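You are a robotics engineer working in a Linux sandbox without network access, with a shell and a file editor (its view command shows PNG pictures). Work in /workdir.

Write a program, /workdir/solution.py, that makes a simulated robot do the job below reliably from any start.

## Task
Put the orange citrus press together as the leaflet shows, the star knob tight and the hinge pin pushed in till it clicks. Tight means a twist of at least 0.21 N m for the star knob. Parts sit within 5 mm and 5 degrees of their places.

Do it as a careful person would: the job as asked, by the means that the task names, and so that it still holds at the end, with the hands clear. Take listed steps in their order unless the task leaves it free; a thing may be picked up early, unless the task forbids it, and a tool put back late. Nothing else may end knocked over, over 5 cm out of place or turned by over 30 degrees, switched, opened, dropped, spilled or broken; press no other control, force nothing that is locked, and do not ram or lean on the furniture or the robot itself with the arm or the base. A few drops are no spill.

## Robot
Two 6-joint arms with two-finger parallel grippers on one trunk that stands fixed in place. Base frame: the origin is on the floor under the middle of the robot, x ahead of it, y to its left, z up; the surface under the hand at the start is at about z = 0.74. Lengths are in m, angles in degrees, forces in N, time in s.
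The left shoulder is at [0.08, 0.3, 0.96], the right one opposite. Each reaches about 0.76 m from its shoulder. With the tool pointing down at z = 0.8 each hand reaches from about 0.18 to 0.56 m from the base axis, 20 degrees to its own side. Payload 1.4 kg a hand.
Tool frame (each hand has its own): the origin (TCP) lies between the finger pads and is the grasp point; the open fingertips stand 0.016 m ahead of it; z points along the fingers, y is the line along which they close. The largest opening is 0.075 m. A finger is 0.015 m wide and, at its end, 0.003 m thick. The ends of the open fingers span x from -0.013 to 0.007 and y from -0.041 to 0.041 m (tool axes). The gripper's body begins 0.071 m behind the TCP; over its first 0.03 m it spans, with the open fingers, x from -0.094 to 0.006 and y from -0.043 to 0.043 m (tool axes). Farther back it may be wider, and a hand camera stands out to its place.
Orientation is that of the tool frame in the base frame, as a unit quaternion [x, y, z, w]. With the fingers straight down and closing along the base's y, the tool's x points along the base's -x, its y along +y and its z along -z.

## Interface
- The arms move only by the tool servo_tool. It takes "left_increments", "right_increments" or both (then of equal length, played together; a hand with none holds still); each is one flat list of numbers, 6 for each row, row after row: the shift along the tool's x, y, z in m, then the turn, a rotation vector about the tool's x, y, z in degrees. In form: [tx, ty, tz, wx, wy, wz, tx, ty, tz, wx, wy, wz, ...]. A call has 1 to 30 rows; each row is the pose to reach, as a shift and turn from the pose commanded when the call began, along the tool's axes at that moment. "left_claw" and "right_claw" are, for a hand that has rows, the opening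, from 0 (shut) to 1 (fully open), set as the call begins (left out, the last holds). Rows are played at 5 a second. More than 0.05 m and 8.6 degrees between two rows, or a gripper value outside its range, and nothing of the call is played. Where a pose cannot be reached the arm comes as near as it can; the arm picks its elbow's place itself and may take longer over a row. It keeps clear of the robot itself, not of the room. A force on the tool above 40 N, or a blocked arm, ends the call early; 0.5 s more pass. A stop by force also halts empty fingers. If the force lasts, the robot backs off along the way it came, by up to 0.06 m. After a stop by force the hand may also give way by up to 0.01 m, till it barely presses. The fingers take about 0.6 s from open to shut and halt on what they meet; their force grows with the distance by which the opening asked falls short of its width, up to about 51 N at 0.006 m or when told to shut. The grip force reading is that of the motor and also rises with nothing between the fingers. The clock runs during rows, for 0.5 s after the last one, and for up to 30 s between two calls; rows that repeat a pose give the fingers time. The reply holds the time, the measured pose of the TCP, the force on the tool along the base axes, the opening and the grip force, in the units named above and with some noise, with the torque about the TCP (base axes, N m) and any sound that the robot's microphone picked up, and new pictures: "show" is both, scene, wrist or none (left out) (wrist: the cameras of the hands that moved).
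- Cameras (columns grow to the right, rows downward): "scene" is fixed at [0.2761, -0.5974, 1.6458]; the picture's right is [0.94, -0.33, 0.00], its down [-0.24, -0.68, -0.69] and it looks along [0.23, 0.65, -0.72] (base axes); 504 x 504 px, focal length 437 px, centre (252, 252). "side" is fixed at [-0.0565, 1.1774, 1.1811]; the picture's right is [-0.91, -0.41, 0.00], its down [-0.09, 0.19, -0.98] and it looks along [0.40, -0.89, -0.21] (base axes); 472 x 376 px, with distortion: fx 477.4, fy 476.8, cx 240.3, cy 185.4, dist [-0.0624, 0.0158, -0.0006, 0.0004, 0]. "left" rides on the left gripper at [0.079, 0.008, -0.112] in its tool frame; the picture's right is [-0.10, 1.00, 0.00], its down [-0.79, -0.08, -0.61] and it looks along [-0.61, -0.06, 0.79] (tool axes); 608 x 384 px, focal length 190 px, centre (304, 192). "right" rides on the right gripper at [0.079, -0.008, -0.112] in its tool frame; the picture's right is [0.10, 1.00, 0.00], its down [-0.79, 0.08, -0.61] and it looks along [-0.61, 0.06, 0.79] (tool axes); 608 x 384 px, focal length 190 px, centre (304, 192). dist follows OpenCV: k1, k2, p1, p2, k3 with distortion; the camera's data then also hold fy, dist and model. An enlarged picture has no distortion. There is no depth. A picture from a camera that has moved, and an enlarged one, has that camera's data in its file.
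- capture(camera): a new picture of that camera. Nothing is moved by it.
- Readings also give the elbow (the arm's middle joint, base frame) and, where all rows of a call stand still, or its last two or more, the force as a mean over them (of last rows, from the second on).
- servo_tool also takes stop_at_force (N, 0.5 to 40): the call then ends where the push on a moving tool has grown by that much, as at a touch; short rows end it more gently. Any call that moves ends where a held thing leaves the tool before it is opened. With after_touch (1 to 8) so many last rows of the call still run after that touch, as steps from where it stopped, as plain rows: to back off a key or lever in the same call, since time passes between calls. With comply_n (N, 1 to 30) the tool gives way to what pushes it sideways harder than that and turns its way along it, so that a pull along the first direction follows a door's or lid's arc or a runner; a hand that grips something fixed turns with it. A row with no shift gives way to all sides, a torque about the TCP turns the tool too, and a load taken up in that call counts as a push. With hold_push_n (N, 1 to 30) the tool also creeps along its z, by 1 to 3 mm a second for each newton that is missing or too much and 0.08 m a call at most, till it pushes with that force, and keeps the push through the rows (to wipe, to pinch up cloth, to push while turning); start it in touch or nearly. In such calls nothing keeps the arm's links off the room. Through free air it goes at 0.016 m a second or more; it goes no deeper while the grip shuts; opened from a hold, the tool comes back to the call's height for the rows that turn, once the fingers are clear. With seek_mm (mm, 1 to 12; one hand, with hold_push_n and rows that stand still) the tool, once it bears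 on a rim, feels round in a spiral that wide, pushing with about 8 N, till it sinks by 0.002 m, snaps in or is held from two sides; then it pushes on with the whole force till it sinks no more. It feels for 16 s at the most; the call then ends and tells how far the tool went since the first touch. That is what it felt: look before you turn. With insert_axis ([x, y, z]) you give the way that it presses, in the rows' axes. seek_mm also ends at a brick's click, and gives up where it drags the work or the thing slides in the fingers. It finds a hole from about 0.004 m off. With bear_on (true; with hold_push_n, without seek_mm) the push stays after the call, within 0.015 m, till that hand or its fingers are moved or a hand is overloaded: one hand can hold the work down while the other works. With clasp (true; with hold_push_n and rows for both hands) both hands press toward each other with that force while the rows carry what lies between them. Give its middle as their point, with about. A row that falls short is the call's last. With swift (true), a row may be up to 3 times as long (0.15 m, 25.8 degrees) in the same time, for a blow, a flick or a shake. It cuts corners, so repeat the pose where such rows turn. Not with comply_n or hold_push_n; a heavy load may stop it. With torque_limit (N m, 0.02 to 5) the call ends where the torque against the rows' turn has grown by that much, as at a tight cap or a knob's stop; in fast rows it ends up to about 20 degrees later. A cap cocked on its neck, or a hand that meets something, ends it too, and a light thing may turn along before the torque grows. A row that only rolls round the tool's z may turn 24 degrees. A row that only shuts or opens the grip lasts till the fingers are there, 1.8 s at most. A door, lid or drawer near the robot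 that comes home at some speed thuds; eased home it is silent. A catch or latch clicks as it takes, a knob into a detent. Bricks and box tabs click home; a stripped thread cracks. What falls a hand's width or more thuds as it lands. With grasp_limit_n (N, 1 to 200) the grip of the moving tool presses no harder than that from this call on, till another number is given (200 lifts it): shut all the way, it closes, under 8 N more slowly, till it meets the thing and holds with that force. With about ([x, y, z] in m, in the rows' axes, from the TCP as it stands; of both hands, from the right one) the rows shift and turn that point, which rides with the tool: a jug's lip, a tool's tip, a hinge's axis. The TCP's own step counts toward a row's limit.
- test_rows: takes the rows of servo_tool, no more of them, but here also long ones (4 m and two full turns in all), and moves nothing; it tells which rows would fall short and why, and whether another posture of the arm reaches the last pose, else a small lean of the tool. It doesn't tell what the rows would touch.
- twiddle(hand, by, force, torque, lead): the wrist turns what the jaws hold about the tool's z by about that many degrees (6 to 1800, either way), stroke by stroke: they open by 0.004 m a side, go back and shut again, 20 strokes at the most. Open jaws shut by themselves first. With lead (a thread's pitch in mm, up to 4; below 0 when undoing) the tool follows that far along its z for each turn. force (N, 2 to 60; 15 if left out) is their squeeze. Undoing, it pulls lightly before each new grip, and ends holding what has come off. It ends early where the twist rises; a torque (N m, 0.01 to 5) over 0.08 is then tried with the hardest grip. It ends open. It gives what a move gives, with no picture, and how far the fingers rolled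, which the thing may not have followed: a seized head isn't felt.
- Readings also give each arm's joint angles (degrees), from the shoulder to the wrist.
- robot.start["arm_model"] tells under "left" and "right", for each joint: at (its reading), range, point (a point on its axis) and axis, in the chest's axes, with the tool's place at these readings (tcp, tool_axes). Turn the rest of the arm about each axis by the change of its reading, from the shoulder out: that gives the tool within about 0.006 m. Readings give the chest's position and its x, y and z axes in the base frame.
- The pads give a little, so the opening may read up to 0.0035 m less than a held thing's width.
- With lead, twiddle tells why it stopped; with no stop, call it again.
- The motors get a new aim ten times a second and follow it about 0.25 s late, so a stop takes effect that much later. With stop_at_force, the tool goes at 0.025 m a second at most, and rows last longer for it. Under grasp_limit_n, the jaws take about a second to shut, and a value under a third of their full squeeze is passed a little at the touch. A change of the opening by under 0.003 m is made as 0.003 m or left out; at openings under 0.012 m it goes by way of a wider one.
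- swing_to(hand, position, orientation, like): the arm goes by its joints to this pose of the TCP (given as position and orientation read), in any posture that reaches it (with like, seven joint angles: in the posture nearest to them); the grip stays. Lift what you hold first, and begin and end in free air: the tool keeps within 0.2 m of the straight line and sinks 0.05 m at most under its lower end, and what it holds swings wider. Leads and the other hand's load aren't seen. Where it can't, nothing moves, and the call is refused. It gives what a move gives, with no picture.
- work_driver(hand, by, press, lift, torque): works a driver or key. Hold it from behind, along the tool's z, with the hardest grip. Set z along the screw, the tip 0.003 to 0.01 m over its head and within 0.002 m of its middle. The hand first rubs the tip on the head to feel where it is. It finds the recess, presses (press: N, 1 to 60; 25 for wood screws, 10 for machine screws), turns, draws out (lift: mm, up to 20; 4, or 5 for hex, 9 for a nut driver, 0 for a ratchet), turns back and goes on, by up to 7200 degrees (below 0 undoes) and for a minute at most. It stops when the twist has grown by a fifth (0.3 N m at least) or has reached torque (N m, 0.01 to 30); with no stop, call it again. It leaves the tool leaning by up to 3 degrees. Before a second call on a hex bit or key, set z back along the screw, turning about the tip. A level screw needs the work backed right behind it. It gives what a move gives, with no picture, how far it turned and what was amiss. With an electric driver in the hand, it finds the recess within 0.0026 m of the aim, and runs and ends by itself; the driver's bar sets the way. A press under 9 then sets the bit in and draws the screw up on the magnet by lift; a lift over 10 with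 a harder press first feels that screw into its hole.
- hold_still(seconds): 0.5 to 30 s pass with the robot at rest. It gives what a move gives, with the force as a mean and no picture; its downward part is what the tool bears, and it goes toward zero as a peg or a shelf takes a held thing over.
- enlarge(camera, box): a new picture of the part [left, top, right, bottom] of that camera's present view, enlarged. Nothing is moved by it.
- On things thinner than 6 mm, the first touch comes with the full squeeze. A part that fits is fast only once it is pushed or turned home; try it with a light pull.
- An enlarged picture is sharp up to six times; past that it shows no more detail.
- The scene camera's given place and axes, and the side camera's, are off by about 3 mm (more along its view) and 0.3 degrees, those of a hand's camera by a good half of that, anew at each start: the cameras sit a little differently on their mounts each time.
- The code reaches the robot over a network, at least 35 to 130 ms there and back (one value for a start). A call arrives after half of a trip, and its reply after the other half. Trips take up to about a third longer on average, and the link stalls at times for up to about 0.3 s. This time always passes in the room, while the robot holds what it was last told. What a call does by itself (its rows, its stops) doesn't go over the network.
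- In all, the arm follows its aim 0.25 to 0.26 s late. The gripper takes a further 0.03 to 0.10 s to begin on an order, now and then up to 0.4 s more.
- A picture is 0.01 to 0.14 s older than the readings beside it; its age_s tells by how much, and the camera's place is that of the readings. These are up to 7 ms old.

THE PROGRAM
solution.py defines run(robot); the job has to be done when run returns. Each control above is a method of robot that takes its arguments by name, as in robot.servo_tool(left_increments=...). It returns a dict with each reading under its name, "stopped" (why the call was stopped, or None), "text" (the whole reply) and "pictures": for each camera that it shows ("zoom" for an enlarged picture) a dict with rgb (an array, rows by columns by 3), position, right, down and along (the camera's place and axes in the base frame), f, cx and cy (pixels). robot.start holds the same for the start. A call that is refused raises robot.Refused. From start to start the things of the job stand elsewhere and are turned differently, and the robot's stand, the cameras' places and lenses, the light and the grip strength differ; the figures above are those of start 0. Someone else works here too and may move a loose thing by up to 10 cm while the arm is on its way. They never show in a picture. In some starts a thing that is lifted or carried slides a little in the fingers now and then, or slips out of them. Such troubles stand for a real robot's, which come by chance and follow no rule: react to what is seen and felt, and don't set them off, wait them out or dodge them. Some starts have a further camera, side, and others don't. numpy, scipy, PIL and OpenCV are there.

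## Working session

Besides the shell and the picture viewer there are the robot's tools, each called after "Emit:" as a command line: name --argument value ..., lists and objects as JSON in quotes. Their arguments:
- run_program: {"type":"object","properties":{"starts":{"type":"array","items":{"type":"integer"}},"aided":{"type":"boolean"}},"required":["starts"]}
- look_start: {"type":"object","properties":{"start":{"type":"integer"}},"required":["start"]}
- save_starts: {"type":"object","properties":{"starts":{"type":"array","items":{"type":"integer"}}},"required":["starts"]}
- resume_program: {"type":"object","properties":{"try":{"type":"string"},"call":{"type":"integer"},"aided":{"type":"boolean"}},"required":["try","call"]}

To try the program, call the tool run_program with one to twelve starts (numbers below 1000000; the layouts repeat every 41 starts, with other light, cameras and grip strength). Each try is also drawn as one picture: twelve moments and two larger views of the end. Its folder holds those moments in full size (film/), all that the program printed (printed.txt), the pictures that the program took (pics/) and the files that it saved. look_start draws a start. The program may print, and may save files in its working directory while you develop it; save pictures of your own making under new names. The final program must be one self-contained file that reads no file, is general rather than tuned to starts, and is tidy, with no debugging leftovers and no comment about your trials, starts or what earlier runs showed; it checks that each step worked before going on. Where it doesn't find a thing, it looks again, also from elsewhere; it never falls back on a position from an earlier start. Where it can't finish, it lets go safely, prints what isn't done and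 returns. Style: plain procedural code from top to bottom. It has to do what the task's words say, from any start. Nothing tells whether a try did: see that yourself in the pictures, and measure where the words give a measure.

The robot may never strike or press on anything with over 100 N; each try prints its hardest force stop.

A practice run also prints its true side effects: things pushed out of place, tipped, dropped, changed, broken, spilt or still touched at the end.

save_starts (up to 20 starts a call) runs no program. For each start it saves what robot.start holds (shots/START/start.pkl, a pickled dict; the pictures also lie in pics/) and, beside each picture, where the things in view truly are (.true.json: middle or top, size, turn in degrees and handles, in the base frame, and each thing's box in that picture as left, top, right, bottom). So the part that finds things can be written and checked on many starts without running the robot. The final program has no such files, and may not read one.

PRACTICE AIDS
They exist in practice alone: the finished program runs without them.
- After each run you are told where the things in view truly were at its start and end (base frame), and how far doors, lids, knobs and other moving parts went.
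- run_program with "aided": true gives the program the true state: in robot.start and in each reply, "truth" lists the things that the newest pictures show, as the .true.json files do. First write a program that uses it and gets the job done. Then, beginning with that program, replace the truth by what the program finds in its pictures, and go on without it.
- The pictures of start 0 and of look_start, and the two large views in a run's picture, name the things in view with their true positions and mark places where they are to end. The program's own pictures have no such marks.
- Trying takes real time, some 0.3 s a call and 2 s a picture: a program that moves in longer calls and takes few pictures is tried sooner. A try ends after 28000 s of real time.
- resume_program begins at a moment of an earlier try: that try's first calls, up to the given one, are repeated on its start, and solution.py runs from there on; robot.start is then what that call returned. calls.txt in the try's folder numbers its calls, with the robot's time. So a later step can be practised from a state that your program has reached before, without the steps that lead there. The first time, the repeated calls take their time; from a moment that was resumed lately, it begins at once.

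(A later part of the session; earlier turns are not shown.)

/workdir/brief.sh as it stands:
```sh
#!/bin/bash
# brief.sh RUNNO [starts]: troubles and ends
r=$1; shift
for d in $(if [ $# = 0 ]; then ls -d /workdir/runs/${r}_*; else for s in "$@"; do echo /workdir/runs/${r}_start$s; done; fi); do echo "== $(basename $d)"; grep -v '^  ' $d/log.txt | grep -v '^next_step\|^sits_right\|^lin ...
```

Emit:
run_program --starts '[80,42,49,51,63,72,52,105,53,118,112,106]' --aided true

```text
start 80: the program ran to its end; ended at 827 s after 545 calls; force stops 0; side effects: none; picture: runs/031_start80/film.png
truly, at the start (base frame, m): citrus press stand middle [0.451, 0.189, 0.85], turned 173.0 degrees; ring arm middle [0.467, -0.064, 0.767], turned -94.0 degrees; juice funnel middle [0.607, -0.301, 0.774], turned -19.0 degrees; reamer cone middle [0.439, -0.224, 0.769], turned -94.0 degrees; fork head middle [0.377, 0.005, 0.767], turned -94.0 degrees; press lever middle [0.58, -0.089, 0.786], turned -94.0 degrees; star knob middle [0.362, -0.211, 0.76], turned 160.0 degrees; hinge pin middle [0.365, -0.083, 0.759], turned -94.0 degrees; dried pineapple packet middle [0.35, 0.305, 0.753], turned -82.0 degrees; parts board middle [0.476, -0.136, 0.744], turned -94.0 degrees; candied ginger tin middle [0.46, 0.308, 0.753], turned -105.0 degrees; filler cap middle [0.33, 0.39, 0.749], turned -90.0 degrees; chard marker middle [0.415, 0.425, 0.775], turned -90.0 degrees; vent cap middle [0.47, -0.375, 0.75], turned -90.0 degrees; berry bar middle [0.565, 0.3, 0.75], turned -96.0 degrees; kale marker middle [0.465, 0.425, 0.775], turned -90.0 degrees
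truly, at the end (base frame, m): citrus press stand middle [0.398, 0.17, 0.85], turned 0.0 degrees; ring arm middle [0.399, 0.17, 0.87], turned 0.0 degrees; juice funnel middle [0.425, 0.171, 0.857], turned 18.0 degrees; reamer cone middle [0.426, 0.172, 0.887], turned 2.0 degrees; fork head middle [0.353, 0.17, 0.93], turned 0.0 degrees; press lever middle [0.46, 0.17, 0.906], turned 0.0 degrees; star knob middle [0.34, 0.17, 0.959], turned 98.0 degrees; hinge pin middle [0.371, 0.162, 0.933], turned 1.0 degrees; level float middle [0.325, 0.465, 0.781], turned -90.0 degrees

start 42: the program ran to its end; ended at 662 s after 455 calls; force stops 0; side effects: none; picture: runs/031_start42/film.png
truly, at the start (base frame, m): citrus press stand middle [0.426, 0.183, 0.85], turned -7.0 degrees; ring arm middle [0.445, -0.019, 0.767], turned -90.0 degrees; juice funnel middle [0.602, -0.222, 0.774], turned 7.0 degrees; reamer cone middle [0.354, -0.225, 0.769], turned 3.0 degrees; fork head middle [0.35, 0.043, 0.767], turned -90.0 degrees; press lever middle [0.59, 0.053, 0.786], turned -83.0 degrees; star knob middle [0.348, -0.13, 0.76], turned -90.0 degrees; hinge pin middle [0.345, -0.045, 0.759], turned -90.0 degrees; parts board middle [0.46, -0.09, 0.744], turned -90.0 degrees; dried pineapple packet middle [0.35, 0.355, 0.753], turned -82.0 degrees; vent cap middle [0.47, -0.325, 0.75], turned -90.0 degrees; candied ginger tin middle [0.46, 0.358, 0.753], turned -105.0 degrees; filler cap middle [0.33, 0.44, 0.749], turned -90.0 degrees; berry bar middle [0.565, 0.35, 0.75], turned -96.0 degrees; chard marker middle [0.415, 0.475, 0.775], turned -90.0 degrees; drying tray middle [0.372, -0.49, 0.756], turned -90.0 degrees
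truly, at the end (base frame, m): citrus press stand middle [0.375, 0.182, 0.85], turned 0.0 degrees; ring arm middle [0.375, 0.182, 0.87], turned 0.0 degrees; juice funnel middle [0.402, 0.182, 0.857], turned 50.0 degrees; reamer cone middle [0.403, 0.181, 0.887], turned -30.0 degrees; fork head middle [0.329, 0.182, 0.93], turned 0.0 degrees; press lever middle [0.436, 0.182, 0.906], turned 0.0 degrees; star knob middle [0.317, 0.182, 0.959], turned -80.0 degrees; hinge pin middle [0.347, 0.174, 0.933], turned 0.0 degrees

start 49: the program ran to its end; ended at 667 s after 439 calls; force stops 0; side effects: none; picture: runs/031_start49/film.png
truly, at the start (base frame, m): citrus press stand middle [0.451, 0.283, 0.85], turned -1.0 degrees; ring arm middle [0.44, 0.05, 0.767], turned -104.0 degrees; juice funnel middle [0.497, -0.16, 0.774], turned -104.0 degrees; reamer cone middle [0.388, -0.103, 0.769], turned -104.0 degrees; fork head middle [0.362, 0.132, 0.767], turned -104.0 degrees; press lever middle [0.548, 0.008, 0.786], turned -104.0 degrees; star knob middle [0.316, -0.003, 0.76], turned 69.0 degrees; hinge pin middle [0.337, 0.048, 0.759], turned -104.0 degrees; drying tray middle [0.322, -0.44, 0.756], turned -90.0 degrees; vent cap middle [0.42, -0.275, 0.75], turned -90.0 degrees; dried pineapple packet middle [0.3, 0.405, 0.753], turned -82.0 degrees; candied ginger tin middle [0.41, 0.408, 0.753], turned -105.0 degrees; drying tray middle [0.517, -0.44, 0.756], turned -90.0 degrees; berry bar middle [0.515, 0.4, 0.75], turned -96.0 degrees; parts board middle [0.438, -0.023, 0.744], turned -104.0 degrees; filler cap middle [0.28, 0.49, 0.749], turned -90.0 degrees
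truly, at the end (base frame, m): citrus press stand middle [0.375, 0.303, 0.85], turned -1.0 degrees; ring arm middle [0.375, 0.303, 0.87], turned -1.0 degrees; juice funnel middle [0.402, 0.302, 0.857], turned 1.0 degrees; reamer cone middle [0.404, 0.302, 0.887], turned -77.0 degrees; fork head middle [0.329, 0.303, 0.93], turned -1.0 degrees; press lever middle [0.436, 0.301, 0.906], turned -1.0 degrees; star knob middle [0.317, 0.303, 0.959], turned 127.0 degrees; hinge pin middle [0.347, 0.296, 0.933], turned -1.0 degrees; filler cap middle [0.28, 0.49, 0.749], turned -90.0 degrees; level float middle [0.275, 0.565, 0.781], turned -90.0 degrees; dried pineapple packet middle [0.3, 0.405, 0.753], turned -82.0 degrees

start 51: the program ran to its end; ended at 888 s after 576 calls; force stops 0; side effects: none; picture: runs/031_start51/film.png
truly, at the start (base frame, m): citrus press stand middle [0.472, 0.248, 0.85], turned -175.0 degrees; ring arm middle [0.43, -0.015, 0.767], turned -85.0 degrees; juice funnel middle [0.598, -0.204, 0.774], turned -66.0 degrees; reamer cone middle [0.409, -0.183, 0.769], turned -71.0 degrees; fork head middle [0.329, 0.038, 0.767], turned -85.0 degrees; press lever middle [0.545, -0.02, 0.786], turned -85.0 degrees; star knob middle [0.31, -0.174, 0.76], turned -104.0 degrees; hinge pin middle [0.332, -0.05, 0.759], turned -85.0 degrees; parts board middle [0.451, -0.084, 0.744], turned -85.0 degrees; dried pineapple packet middle [0.35, 0.355, 0.753], turned -82.0 degrees; candied ginger tin middle [0.46, 0.358, 0.753], turned -105.0 degrees; filler cap middle [0.33, 0.44, 0.749], turned -90.0 degrees; vent cap middle [0.47, -0.325, 0.75], turned -90.0 degrees; berry bar middle [0.565, 0.35, 0.75], turned -96.0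 degrees; chard marker middle [0.415, 0.475, 0.775], turned -90.0 degrees; kale marker middle [0.465, 0.475, 0.775], turned -90.0 degrees
truly, at the end (base frame, m): citrus press stand middle [0.346, 0.246, 0.85], turned -71.0 degrees; ring arm middle [0.346, 0.246, 0.87], turned -71.0 degrees; juice funnel middle [0.355, 0.222, 0.857], turned -15.0 degrees; reamer cone middle [0.356, 0.223, 0.887], turned 34.0 degrees; fork head middle [0.33, 0.289, 0.93], turned -71.0 degrees; press lever middle [0.366, 0.188, 0.906], turned -71.0 degrees; star knob middle [0.327, 0.301, 0.959], turned -52.0 degrees; hinge pin middle [0.332, -0.05, 0.759], turned -85.0 degrees
Not done: hinge pin. no hand can take the hinge pin and bring it on

start 63: the program ran to its end; ended at 764 s after 524 calls; force stops 0; side effects: none; picture: runs/031_start63/film.png
truly, at the start (base frame, m): citrus press stand middle [0.484, 0.227, 0.85], turned 159.0 degrees; ring arm middle [0.441, 0.001, 0.767], turned -90.0 degrees; juice funnel middle [0.545, -0.19, 0.774], turned -90.0 degrees; reamer cone middle [0.419, -0.194, 0.769], turned 112.0 degrees; fork head middle [0.346, 0.063, 0.767], turned -90.0 degrees; press lever middle [0.556, -0.015, 0.786], turned -90.0 degrees; star knob middle [0.306, -0.186, 0.76], turned 98.0 degrees; hinge pin middle [0.341, -0.025, 0.759], turned -90.0 degrees; parts board middle [0.456, -0.07, 0.744], turned -90.0 degrees; dried pineapple packet middle [0.35, 0.355, 0.753], turned -82.0 degrees; vent cap middle [0.47, -0.325, 0.75], turned -90.0 degrees; candied ginger tin middle [0.46, 0.358, 0.753], turned -105.0 degrees; filler cap middle [0.33, 0.44, 0.749], turned -90.0 degrees; berry bar middle [0.565, 0.35, 0.75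], turned -96.0 degrees; chard marker middle [0.415, 0.475, 0.775], turned -90.0 degrees; drying tray middle [0.372, -0.49, 0.756], turned -90.0 degrees
truly, at the end (base frame, m): citrus press stand middle [0.366, 0.224, 0.85], turned 2.0 degrees; ring arm middle [0.367, 0.225, 0.87], turned 2.0 degrees; juice funnel middle [0.394, 0.226, 0.857], turned -34.0 degrees; reamer cone middle [0.396, 0.225, 0.887], turned 151.0 degrees; fork head middle [0.32, 0.223, 0.93], turned 2.0 degrees; press lever middle [0.427, 0.225, 0.906], turned 1.0 degrees; star knob middle [0.308, 0.222, 0.959], turned 166.0 degrees; hinge pin middle [0.338, 0.216, 0.933], turned 2.0 degrees; level float middle [0.325, 0.515, 0.781], turned -90.0 degrees

start 72: the program ran to its end; ended at 700 s after 491 calls; force stops 0; side effects: none; picture: runs/031_start72/film.png
truly, at the start (base frame, m): citrus press stand middle [0.473, 0.238, 0.85], turned 9.0 degrees; ring arm middle [0.484, -0.034, 0.767], turned -88.0 degrees; juice funnel middle [0.662, -0.256, 0.769], turned 6.0 degrees; reamer cone middle [0.408, -0.22, 0.769], turned 24.0 degrees; fork head middle [0.384, 0.052, 0.767], turned -87.0 degrees; press lever middle [0.644, 0.012, 0.786], turned 85.0 degrees; star knob middle [0.448, 0.14, 0.751], turned -122.0 degrees; hinge pin middle [0.384, -0.036, 0.759], turned -87.0 degrees; drying tray middle [0.422, -0.49, 0.756], turned -90.0 degrees; dried pineapple packet middle [0.4, 0.355, 0.753], turned -82.0 degrees; vent cap middle [0.52, -0.325, 0.75], turned -90.0 degrees; candied ginger tin middle [0.51, 0.358, 0.753], turned -105.0 degrees; filler cap middle [0.38, 0.44, 0.749], turned -90.0 degrees; parts board middle [0.501, -0.076, 0.744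], turned -87.0 degrees; drying tray middle [0.617, -0.49, 0.756], turned -90.0 degrees; chard marker middle [0.465, 0.475, 0.775], turned -90.0 degrees
truly, at the end (base frame, m): citrus press stand middle [0.391, 0.238, 0.85], turned 0.0 degrees; ring arm middle [0.391, 0.238, 0.87], turned 0.0 degrees; juice funnel middle [0.417, 0.239, 0.857], turned 60.0 degrees; reamer cone middle [0.419, 0.239, 0.887], turned 138.0 degrees; fork head middle [0.345, 0.237, 0.93], turned 0.0 degrees; press lever middle [0.452, 0.238, 0.906], turned 0.0 degrees; star knob middle [0.333, 0.238, 0.959], turned -12.0 degrees; hinge pin middle [0.363, 0.23, 0.933], turned 0.0 degrees

start 52: the program ran to its end; ended at 735 s after 501 calls; force stops 0; side effects: none; picture: runs/031_start52/film.png
truly, at the start (base frame, m): citrus press stand middle [0.515, 0.265, 0.85], turned -94.0 degrees; ring arm middle [0.486, 0.035, 0.767], turned -86.0 degrees; juice funnel middle [0.659, -0.224, 0.769], turned -103.0 degrees; reamer cone middle [0.486, -0.159, 0.769], turned -13.0 degrees; fork head middle [0.387, 0.09, 0.767], turned -86.0 degrees; press lever middle [0.64, 0.048, 0.786], turned 58.0 degrees; star knob middle [0.377, -0.167, 0.76], turned 85.0 degrees; hinge pin middle [0.387, 0.002, 0.759], turned -86.0 degrees; drying tray middle [0.422, -0.44, 0.756], turned -90.0 degrees; dried pineapple packet middle [0.4, 0.405, 0.753], turned -82.0 degrees; candied ginger tin middle [0.51, 0.408, 0.753], turned -105.0 degrees; filler cap middle [0.38, 0.49, 0.749], turned -90.0 degrees; vent cap middle [0.52, -0.275, 0.75], turned -90.0 degrees; dryer lid middle [0.418, -0.71, 0.758], turned -90.0 degrees; parts board middle [0.505, -0.035, 0.744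], turned -86.0 degrees; chard marker middle [0.465, 0.525, 0.775], turned -90.0 degrees
truly, at the end (base frame, m): citrus press stand middle [0.41, 0.261, 0.85], turned 2.0 degrees; ring arm middle [0.411, 0.261, 0.87], turned 2.0 degrees; juice funnel middle [0.436, 0.263, 0.857], turned -10.0 degrees; reamer cone middle [0.435, 0.264, 0.887], turned 43.0 degrees; fork head middle [0.364, 0.26, 0.93], turned 2.0 degrees; press lever middle [0.472, 0.262, 0.906], turned 1.0 degrees; star knob middle [0.352, 0.26, 0.959], turned -5.0 degrees; hinge pin middle [0.382, 0.253, 0.933], turned 2.0 degrees

start 105: the program ran to its end; ended at 506 s after 288 calls; force stops 0; side effects: none; picture: runs/031_start105/film.png
truly, at the start (base frame, m): citrus press stand middle [0.397, 0.166, 0.85], turned -88.0 degrees; ring arm middle [0.336, -0.063, 0.767], turned -91.0 degrees; juice funnel middle [0.47, -0.256, 0.774], turned 115.0 degrees; reamer cone middle [0.238, -0.292, 0.769], turned -79.0 degrees; fork head middle [0.242, -0.001, 0.767], turned -91.0 degrees; press lever middle [0.483, -0.065, 0.786], turned -90.0 degrees; star knob middle [0.17, -0.174, 0.754], turned 95.0 degrees; hinge pin middle [0.236, -0.088, 0.759], turned -91.0 degrees; parts board middle [0.35, -0.135, 0.744], turned -91.0 degrees; dried pineapple packet middle [0.25, 0.305, 0.753], turned -82.0 degrees; candied ginger tin middle [0.36, 0.308, 0.753], turned -105.0 degrees; vent cap middle [0.37, -0.375, 0.75], turned -90.0 degrees; berry bar middle [0.465, 0.3, 0.75], turned -96.0 degrees; filler cap middle [0.23, 0.39, 0.749], turned -90.0 degrees; chard marker middle [0.315, 0.425, 0.775], turned -90.0 degrees; lamp post middle [0.481, 0.398, 0.835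], turned -90.0 degrees
truly, at the end (base frame, m): citrus press stand middle [0.354, 0.162, 0.85], turned -1.0 degrees; ring arm middle [0.355, 0.163, 0.87], turned -1.0 degrees; juice funnel middle [0.38, 0.163, 0.857], turned -163.0 degrees; reamer cone middle [0.381, 0.165, 0.887], turned 30.0 degrees; fork head middle [0.308, 0.163, 0.93], turned -1.0 degrees; press lever middle [0.483, -0.065, 0.786], turned -90.0 degrees; star knob middle [0.17, -0.174, 0.754], turned 95.0 degrees; hinge pin middle [0.236, -0.088, 0.759], turned -91.0 degrees; level float middle [0.225, 0.465, 0.781], turned -90.0 degrees; filler cap middle [0.23, 0.39, 0.749], turned -90.0 degrees; dried pineapple packet middle [0.25, 0.305, 0.753], turned -82.0 degrees; drying tray middle [0.272, -0.54, 0.756], turned -90.0 degrees; chard marker middle [0.315, 0.425, 0.775], turned -90.0 degrees; garden deck middle [0.245, 0.7, 0.751], turned -90.0 degrees
Not done: star knob, lever, hinge pin. no hand can take the star knob and bring it on

start 53: the program ran to its end; ended at 735 s after 469 calls; force stops 0; side effects: none; picture: runs/031_start53/film.png
truly, at the start (base frame, m): citrus press stand middle [0.467, 0.256, 0.85], turned -93.0 degrees; ring arm middle [0.492, 0.031, 0.767], turned -92.0 degrees; juice funnel middle [0.644, -0.187, 0.774], turned 155.0 degrees; reamer cone middle [0.502, -0.142, 0.769], turned -90.0 degrees; fork head middle [0.4, 0.096, 0.767], turned -92.0 degrees; press lever middle [0.607, 0.011, 0.786], turned -92.0 degrees; star knob middle [0.319, -0.133, 0.754], turned -84.0 degrees; hinge pin middle [0.391, 0.009, 0.759], turned -92.0 degrees; dried pineapple packet middle [0.4, 0.405, 0.753], turned -82.0 degrees;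 parts board middle [0.504, -0.041, 0.744], turned -92.0 degrees; candied ginger tin middle [0.51, 0.408, 0.753], turned -105.0 degrees; filler cap middle [0.38, 0.49, 0.749], turned -90.0 degrees; vent cap middle [0.52, -0.275, 0.75], turned -90.0 degrees; chard marker middle [0.465, 0.525, 0.775], turned -90.0 degrees; berry bar middle [0.615, 0.4, 0.75], turned -96.0 degrees; kale marker middle [0.515, 0.525, 0.775], turned -90.0 degrees
truly, at the end (base frame, m): citrus press stand middle [0.406, 0.256, 0.85], turned -1.0 degrees; ring arm middle [0.407, 0.257, 0.87], turned -1.0 degrees; juice funnel middle [0.434, 0.256, 0.857], turned -146.0 degrees; reamer cone middle [0.436, 0.256, 0.887], turned 18.0 degrees; fork head middle [0.36, 0.257, 0.93], turned -1.0 degrees; press lever middle [0.468, 0.255, 0.906], turned -1.0 degrees; star knob middle [0.348, 0.257, 0.959], turned -121.0 degrees; hinge pin middle [0.378, 0.249, 0.933], turned -1.0 degrees

start 118: the program ran to its end; ended at 876 s after 575 calls; force stops 0; side effects: none; picture: runs/031_start118/film.png
truly, at the start (base frame, m): citrus press stand middle [0.522, 0.213, 0.85], turned 44.0 degrees; ring arm middle [0.517, -0.025, 0.767], turned -93.0 degrees; juice funnel middle [0.684, -0.285, 0.769], turned 50.0 degrees; reamer cone middle [0.409, -0.238, 0.769], turned 31.0 degrees; fork head middle [0.426, 0.042, 0.767], turned -93.0 degrees; press lever middle [0.631, -0.047, 0.786], turned -93.0 degrees; star knob middle [0.515, -0.15, 0.76], turned -83.0 degrees; hinge pin middle [0.416, -0.045, 0.759], turned -93.0 degrees; drying tray middle [0.422, -0.49, 0.756], turned -90.0 degrees; dried pineapple packet middle [0.4, 0.355, 0.753], turned -82.0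 degrees; parts board middle [0.528, -0.097, 0.744], turned -93.0 degrees; candied ginger tin middle [0.51, 0.358, 0.753], turned -105.0 degrees; vent cap middle [0.52, -0.325, 0.75], turned -90.0 degrees; filler cap middle [0.38, 0.44, 0.749], turned -90.0 degrees; dryer lid middle [0.418, -0.76, 0.758], turned -90.0 degrees; chard marker middle [0.465, 0.475, 0.775], turned -90.0 degrees
truly, at the end (base frame, m): citrus press stand middle [0.405, 0.211, 0.85], turned -1.0 degrees; ring arm middle [0.405, 0.211, 0.87], turned -1.0 degrees; juice funnel middle [0.431, 0.212, 0.857], turned 0.0 degrees; reamer cone middle [0.431, 0.213, 0.887], turned 150.0 degrees; fork head middle [0.359, 0.212, 0.93], turned -1.0 degrees; press lever middle [0.466, 0.21, 0.906], turned -1.0 degrees; star knob middle [0.347, 0.212, 0.959], turned 107.0 degrees; hinge pin middle [0.377, 0.204, 0.933], turned -1.0 degrees

start 112: the program ran to its end; ended at 756 s after 482 calls; force stops 0; side effects: none; picture: runs/031_start112/film.png
truly, at the start (base frame, m): citrus press stand middle [0.435, 0.21, 0.85], turned -95.0 degrees; ring arm middle [0.476, -0.025, 0.767], turned -90.0 degrees; juice funnel middle [0.615, -0.227, 0.774], turned -162.0 degrees; reamer cone middle [0.474, -0.188, 0.769], turned -84.0 degrees; fork head middle [0.381, 0.037, 0.767], turned -90.0 degrees; press lever middle [0.618, -0.013, 0.786], turned -73.0 degrees; star knob middle [0.38, -0.214, 0.76], turned -163.0 degrees; hinge pin middle [0.375, -0.05, 0.759], turned -90.0 degrees; drying tray middle [0.372, -0.49, 0.756], turned -90.0 degrees; dried pineapple packet middle [0.35, 0.355, 0.753], turned -82.0 degrees; candied ginger tin middle [0.46, 0.358, 0.753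], turned -105.0 degrees; vent cap middle [0.47, -0.325, 0.75], turned -90.0 degrees; filler cap middle [0.33, 0.44, 0.749], turned -90.0 degrees; chard marker middle [0.415, 0.475, 0.775], turned -90.0 degrees; berry bar middle [0.565, 0.35, 0.75], turned -96.0 degrees; parts board middle [0.49, -0.096, 0.744], turned -90.0 degrees
truly, at the end (base frame, m): citrus press stand middle [0.406, 0.198, 0.85], turned -2.0 degrees; ring arm middle [0.407, 0.199, 0.87], turned -2.0 degrees; juice funnel middle [0.433, 0.198, 0.857], turned -118.0 degrees; reamer cone middle [0.435, 0.199, 0.887], turned -2.0 degrees; fork head middle [0.36, 0.2, 0.93], turned -2.0 degrees; press lever middle [0.467, 0.196, 0.906], turned -2.0 degrees; star knob middle [0.348, 0.2, 0.959], turned 106.0 degrees; hinge pin middle [0.378, 0.192, 0.933], turned -2.0 degrees; level float middle [0.325, 0.515, 0.781], turned -90.0 degrees; filler cap middle [0.33, 0.44, 0.749], turned -90.0 degrees

start 106: the program ran to its end; ended at 820 s after 563 calls; force stops 0; side effects: none; picture: runs/031_start106/film.png
truly, at the start (base frame, m): citrus press stand middle [0.322, 0.164, 0.85], turned 103.0 degrees; ring arm middle [0.338, -0.077, 0.767], turned 91.0 degrees; juice funnel middle [0.513, -0.278, 0.774], turned -151.0 degrees; reamer cone middle [0.334, -0.287, 0.769], turned 7.0 degrees; fork head middle [0.248, -0.023, 0.767], turned -88.0 degrees; press lever middle [0.511, -0.023, 0.786], turned -91.0 degrees; star knob middle [0.222, -0.243, 0.76], turned -166.0 degrees; hinge pin middle [0.246, -0.111, 0.759], turned -88.0 degrees; parts board middle [0.363, -0.152, 0.744], turned -88.0 degrees; vent cap middle [0.37, -0.375, 0.75], turned -90.0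 degrees; dried pineapple packet middle [0.25, 0.305, 0.753], turned -82.0 degrees; candied ginger tin middle [0.36, 0.308, 0.753], turned -105.0 degrees; berry bar middle [0.465, 0.3, 0.75], turned -96.0 degrees; drying tray middle [0.272, -0.54, 0.756], turned -90.0 degrees; filler cap middle [0.23, 0.39, 0.749], turned -90.0 degrees; drying tray middle [0.467, -0.54, 0.756], turned -90.0 degrees
truly, at the end (base frame, m): citrus press stand middle [0.32, 0.148, 0.85], turned 1.0 degrees; ring arm middle [0.321, 0.148, 0.87], turned 1.0 degrees; juice funnel middle [0.347, 0.148, 0.857], turned -107.0 degrees; reamer cone middle [0.347, 0.146, 0.887], turned -14.0 degrees; fork head middle [0.275, 0.147, 0.93], turned 1.0 degrees; press lever middle [0.382, 0.149, 0.906], turned 1.0 degrees; star knob middle [0.262, 0.147, 0.959], turned -28.0 degrees; hinge pin middle [0.293, 0.14, 0.933], turned 1.0 degrees; level float middle [0.225, 0.465, 0.781], turned -90.0 degrees; filler cap middle [0.23, 0.39, 0.749], turned -90.0 degrees; drying tray middle [0.272, -0.54, 0.756], turned -90.0 degrees; dried pineapple packet middle [0.25, 0.305, 0.753], turned -82.0 degrees; chard marker middle [0.315, 0.425, 0.775], turned -90.0 degrees; garden deck middle [0.245, 0.7, 0.751], turned -90.0 degrees
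```

```bash
cd /workdir; wc -l src/*; ./brief.sh 031 | cut -c1-220 | head -150
```

```text
   130 src/a_base.py
    88 src/b_mesh.py
   189 src/c_fit.py
   102 src/c_match.py
   153 src/d_parts.py
   172 src/e_world.py
    28 src/exp1.py
    17 src/exp2.py
    55 src/exp3.py
    48 src/exp4.py
    37 src/exp5.py
   140 src/f_look.py
   153 src/g_search.py
   396 src/h_plan.py
   129 src/i_move.py
   806 src/j_steps.py
    41 src/x_motion0.py
    80 src/y_debug.py
     9 src/y_state.py
    23 src/z_aided.py
    16 src/z_feel.py
    28 src/z_knob.py
    29 src/z_pin.py
    14 src/z_pin2.py
     8 src/z_stand.py
    22 src/z_tap.py
     1 src/z_u.py
     6 src/z_until.py
  2920 total
== 031_start105
(l stand 10)26 (l ring 4)61 !!ring arm lost look_below(left)65 (l ring 30)70 (r funnel 35)102 ~ (l cone 40)161 (l head 20)195 TROUBLE no hand can take the star knob and bring it on TROUBLE no hand can take the star knob 

== 031_start106
(l stand 10)22 (l stand 0)49 (r ring 30)78 !!ring arm lost look_below(right)153 (r funnel 35)154 ~ (r cone 35)200 !!reamer cone lost look_below(right)204 (l cone 35)210 (l head 10)240 (r knob 0)274 v285 (l knob 0)294 s s

== 031_start112
(l stand 0)21 (l ring 30)54 (r funnel 50)93 ~ (r cone 45)149 (l head 0)176 (r knob 0)210 v222 (l knob 0)230 s screw_down(left)259 tight340 (r lever 47)352 v362 (l lever 20)371 s (r pin 10)404 v418 (l pin 10)426 push_thro

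== 031_start118
(l stand 20)30 (l ring 30)63 (r funnel 90)102 v116 !!funnel lost look_below(right)127 (l funnel 35)130 ~ (l cone 40)179 (r head 30)210 v226 (l head 20)235 (l knob 50)271 !!star knob lost look_below(left)275 (r knob 0)277

== 031_start42
(l stand 10)25 (l ring 30)49 (r funnel 45)82 ~ (l cone 40)130 (l head 10)162 v170 (l head 30)179 (l knob 0)208 s screw_down(left)231 tight309 (l lever 50)319 v327 (l lever 20)336 s (r pin 10)370 v380 (l pin 10)388 push_t

== 031_start49
(l stand 10)18 (l ring 4)46 (l funnel 45)77 ~ (l cone 25)120 (l head 0)146 (l knob 0)181 s screw_down(left)206 tight280 (r lever 45)292 v305 (l lever 20)314 s s s (l pin 0)376 v386 (l pin 0)395 push_through(l pin)413 cli

== 031_start51
(l stand 30)26 (l stand 20)53 (l stand 20)78 (l stand 10)102 (l stand 0)129 (l ring 30)158 !!ring arm lost look_below(left)162 (l ring 20)165 (r funnel 45)197 ~ ~ (l cone 40)286 (l head 0)315 (r knob 0)346 v359 (l knob 0

== 031_start52
(l stand 10)21 (l ring 30)62 (r funnel 60)97 ~ (l cone 40)151 (l head 0)182 (r knob 0)214 v226 (l knob 0)235 s screw_down(left)270 tight353 (r lever 60)364 v376 (l lever 20)385 s (l pin 0)422 v433 (l pin 10)442 push_thro

== 031_start53
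(l stand 0)19 (l ring 30)54 (r funnel 55)93 !!funnel lies otherwise than it seemed look_below(right)99 (r funnel 55)99 ~ (l cone 40)144 (l head 10)171 v181 (l head 30)190 (l knob 70)221 v231 (l knob 0)240 s screw_down(le

== 031_start63
(l stand 30)25 (l stand 0)64 (l ring 30)95 (r funnel 50)130 ~ ~ (l cone 40)192 (l head 0)226 (r knob 0)257 v268 (l knob 0)276 s screw_down(left)305 tight383 (r lever 47)394 v404 (l lever 20)413 s (l pin 0)452 v462 (l pin

== 031_start72
(l stand 10)23 (l ring 30)51 (r funnel 65)91 ~ (l cone 40)148 (l head 0)182 (l knob 150)222 v234 !!star knob lost look_below(left)244 (l knob 0)246 s screw_down(left)274 tight354 (l lever 45)366 v377 (l lever 20)385 s (l

== 031_start80
(l stand 30)25 (l stand 0)63 !!stand lost look_below(left)68 (l stand 0)72 (l ring 30)104 (r funnel 45)144 ~ (r cone 40)196 (l head 0)224 (r knob 0)257 v269 (l knob 0)277 s screw_down(left)308 tight389 (r lever 45)402 v4
```

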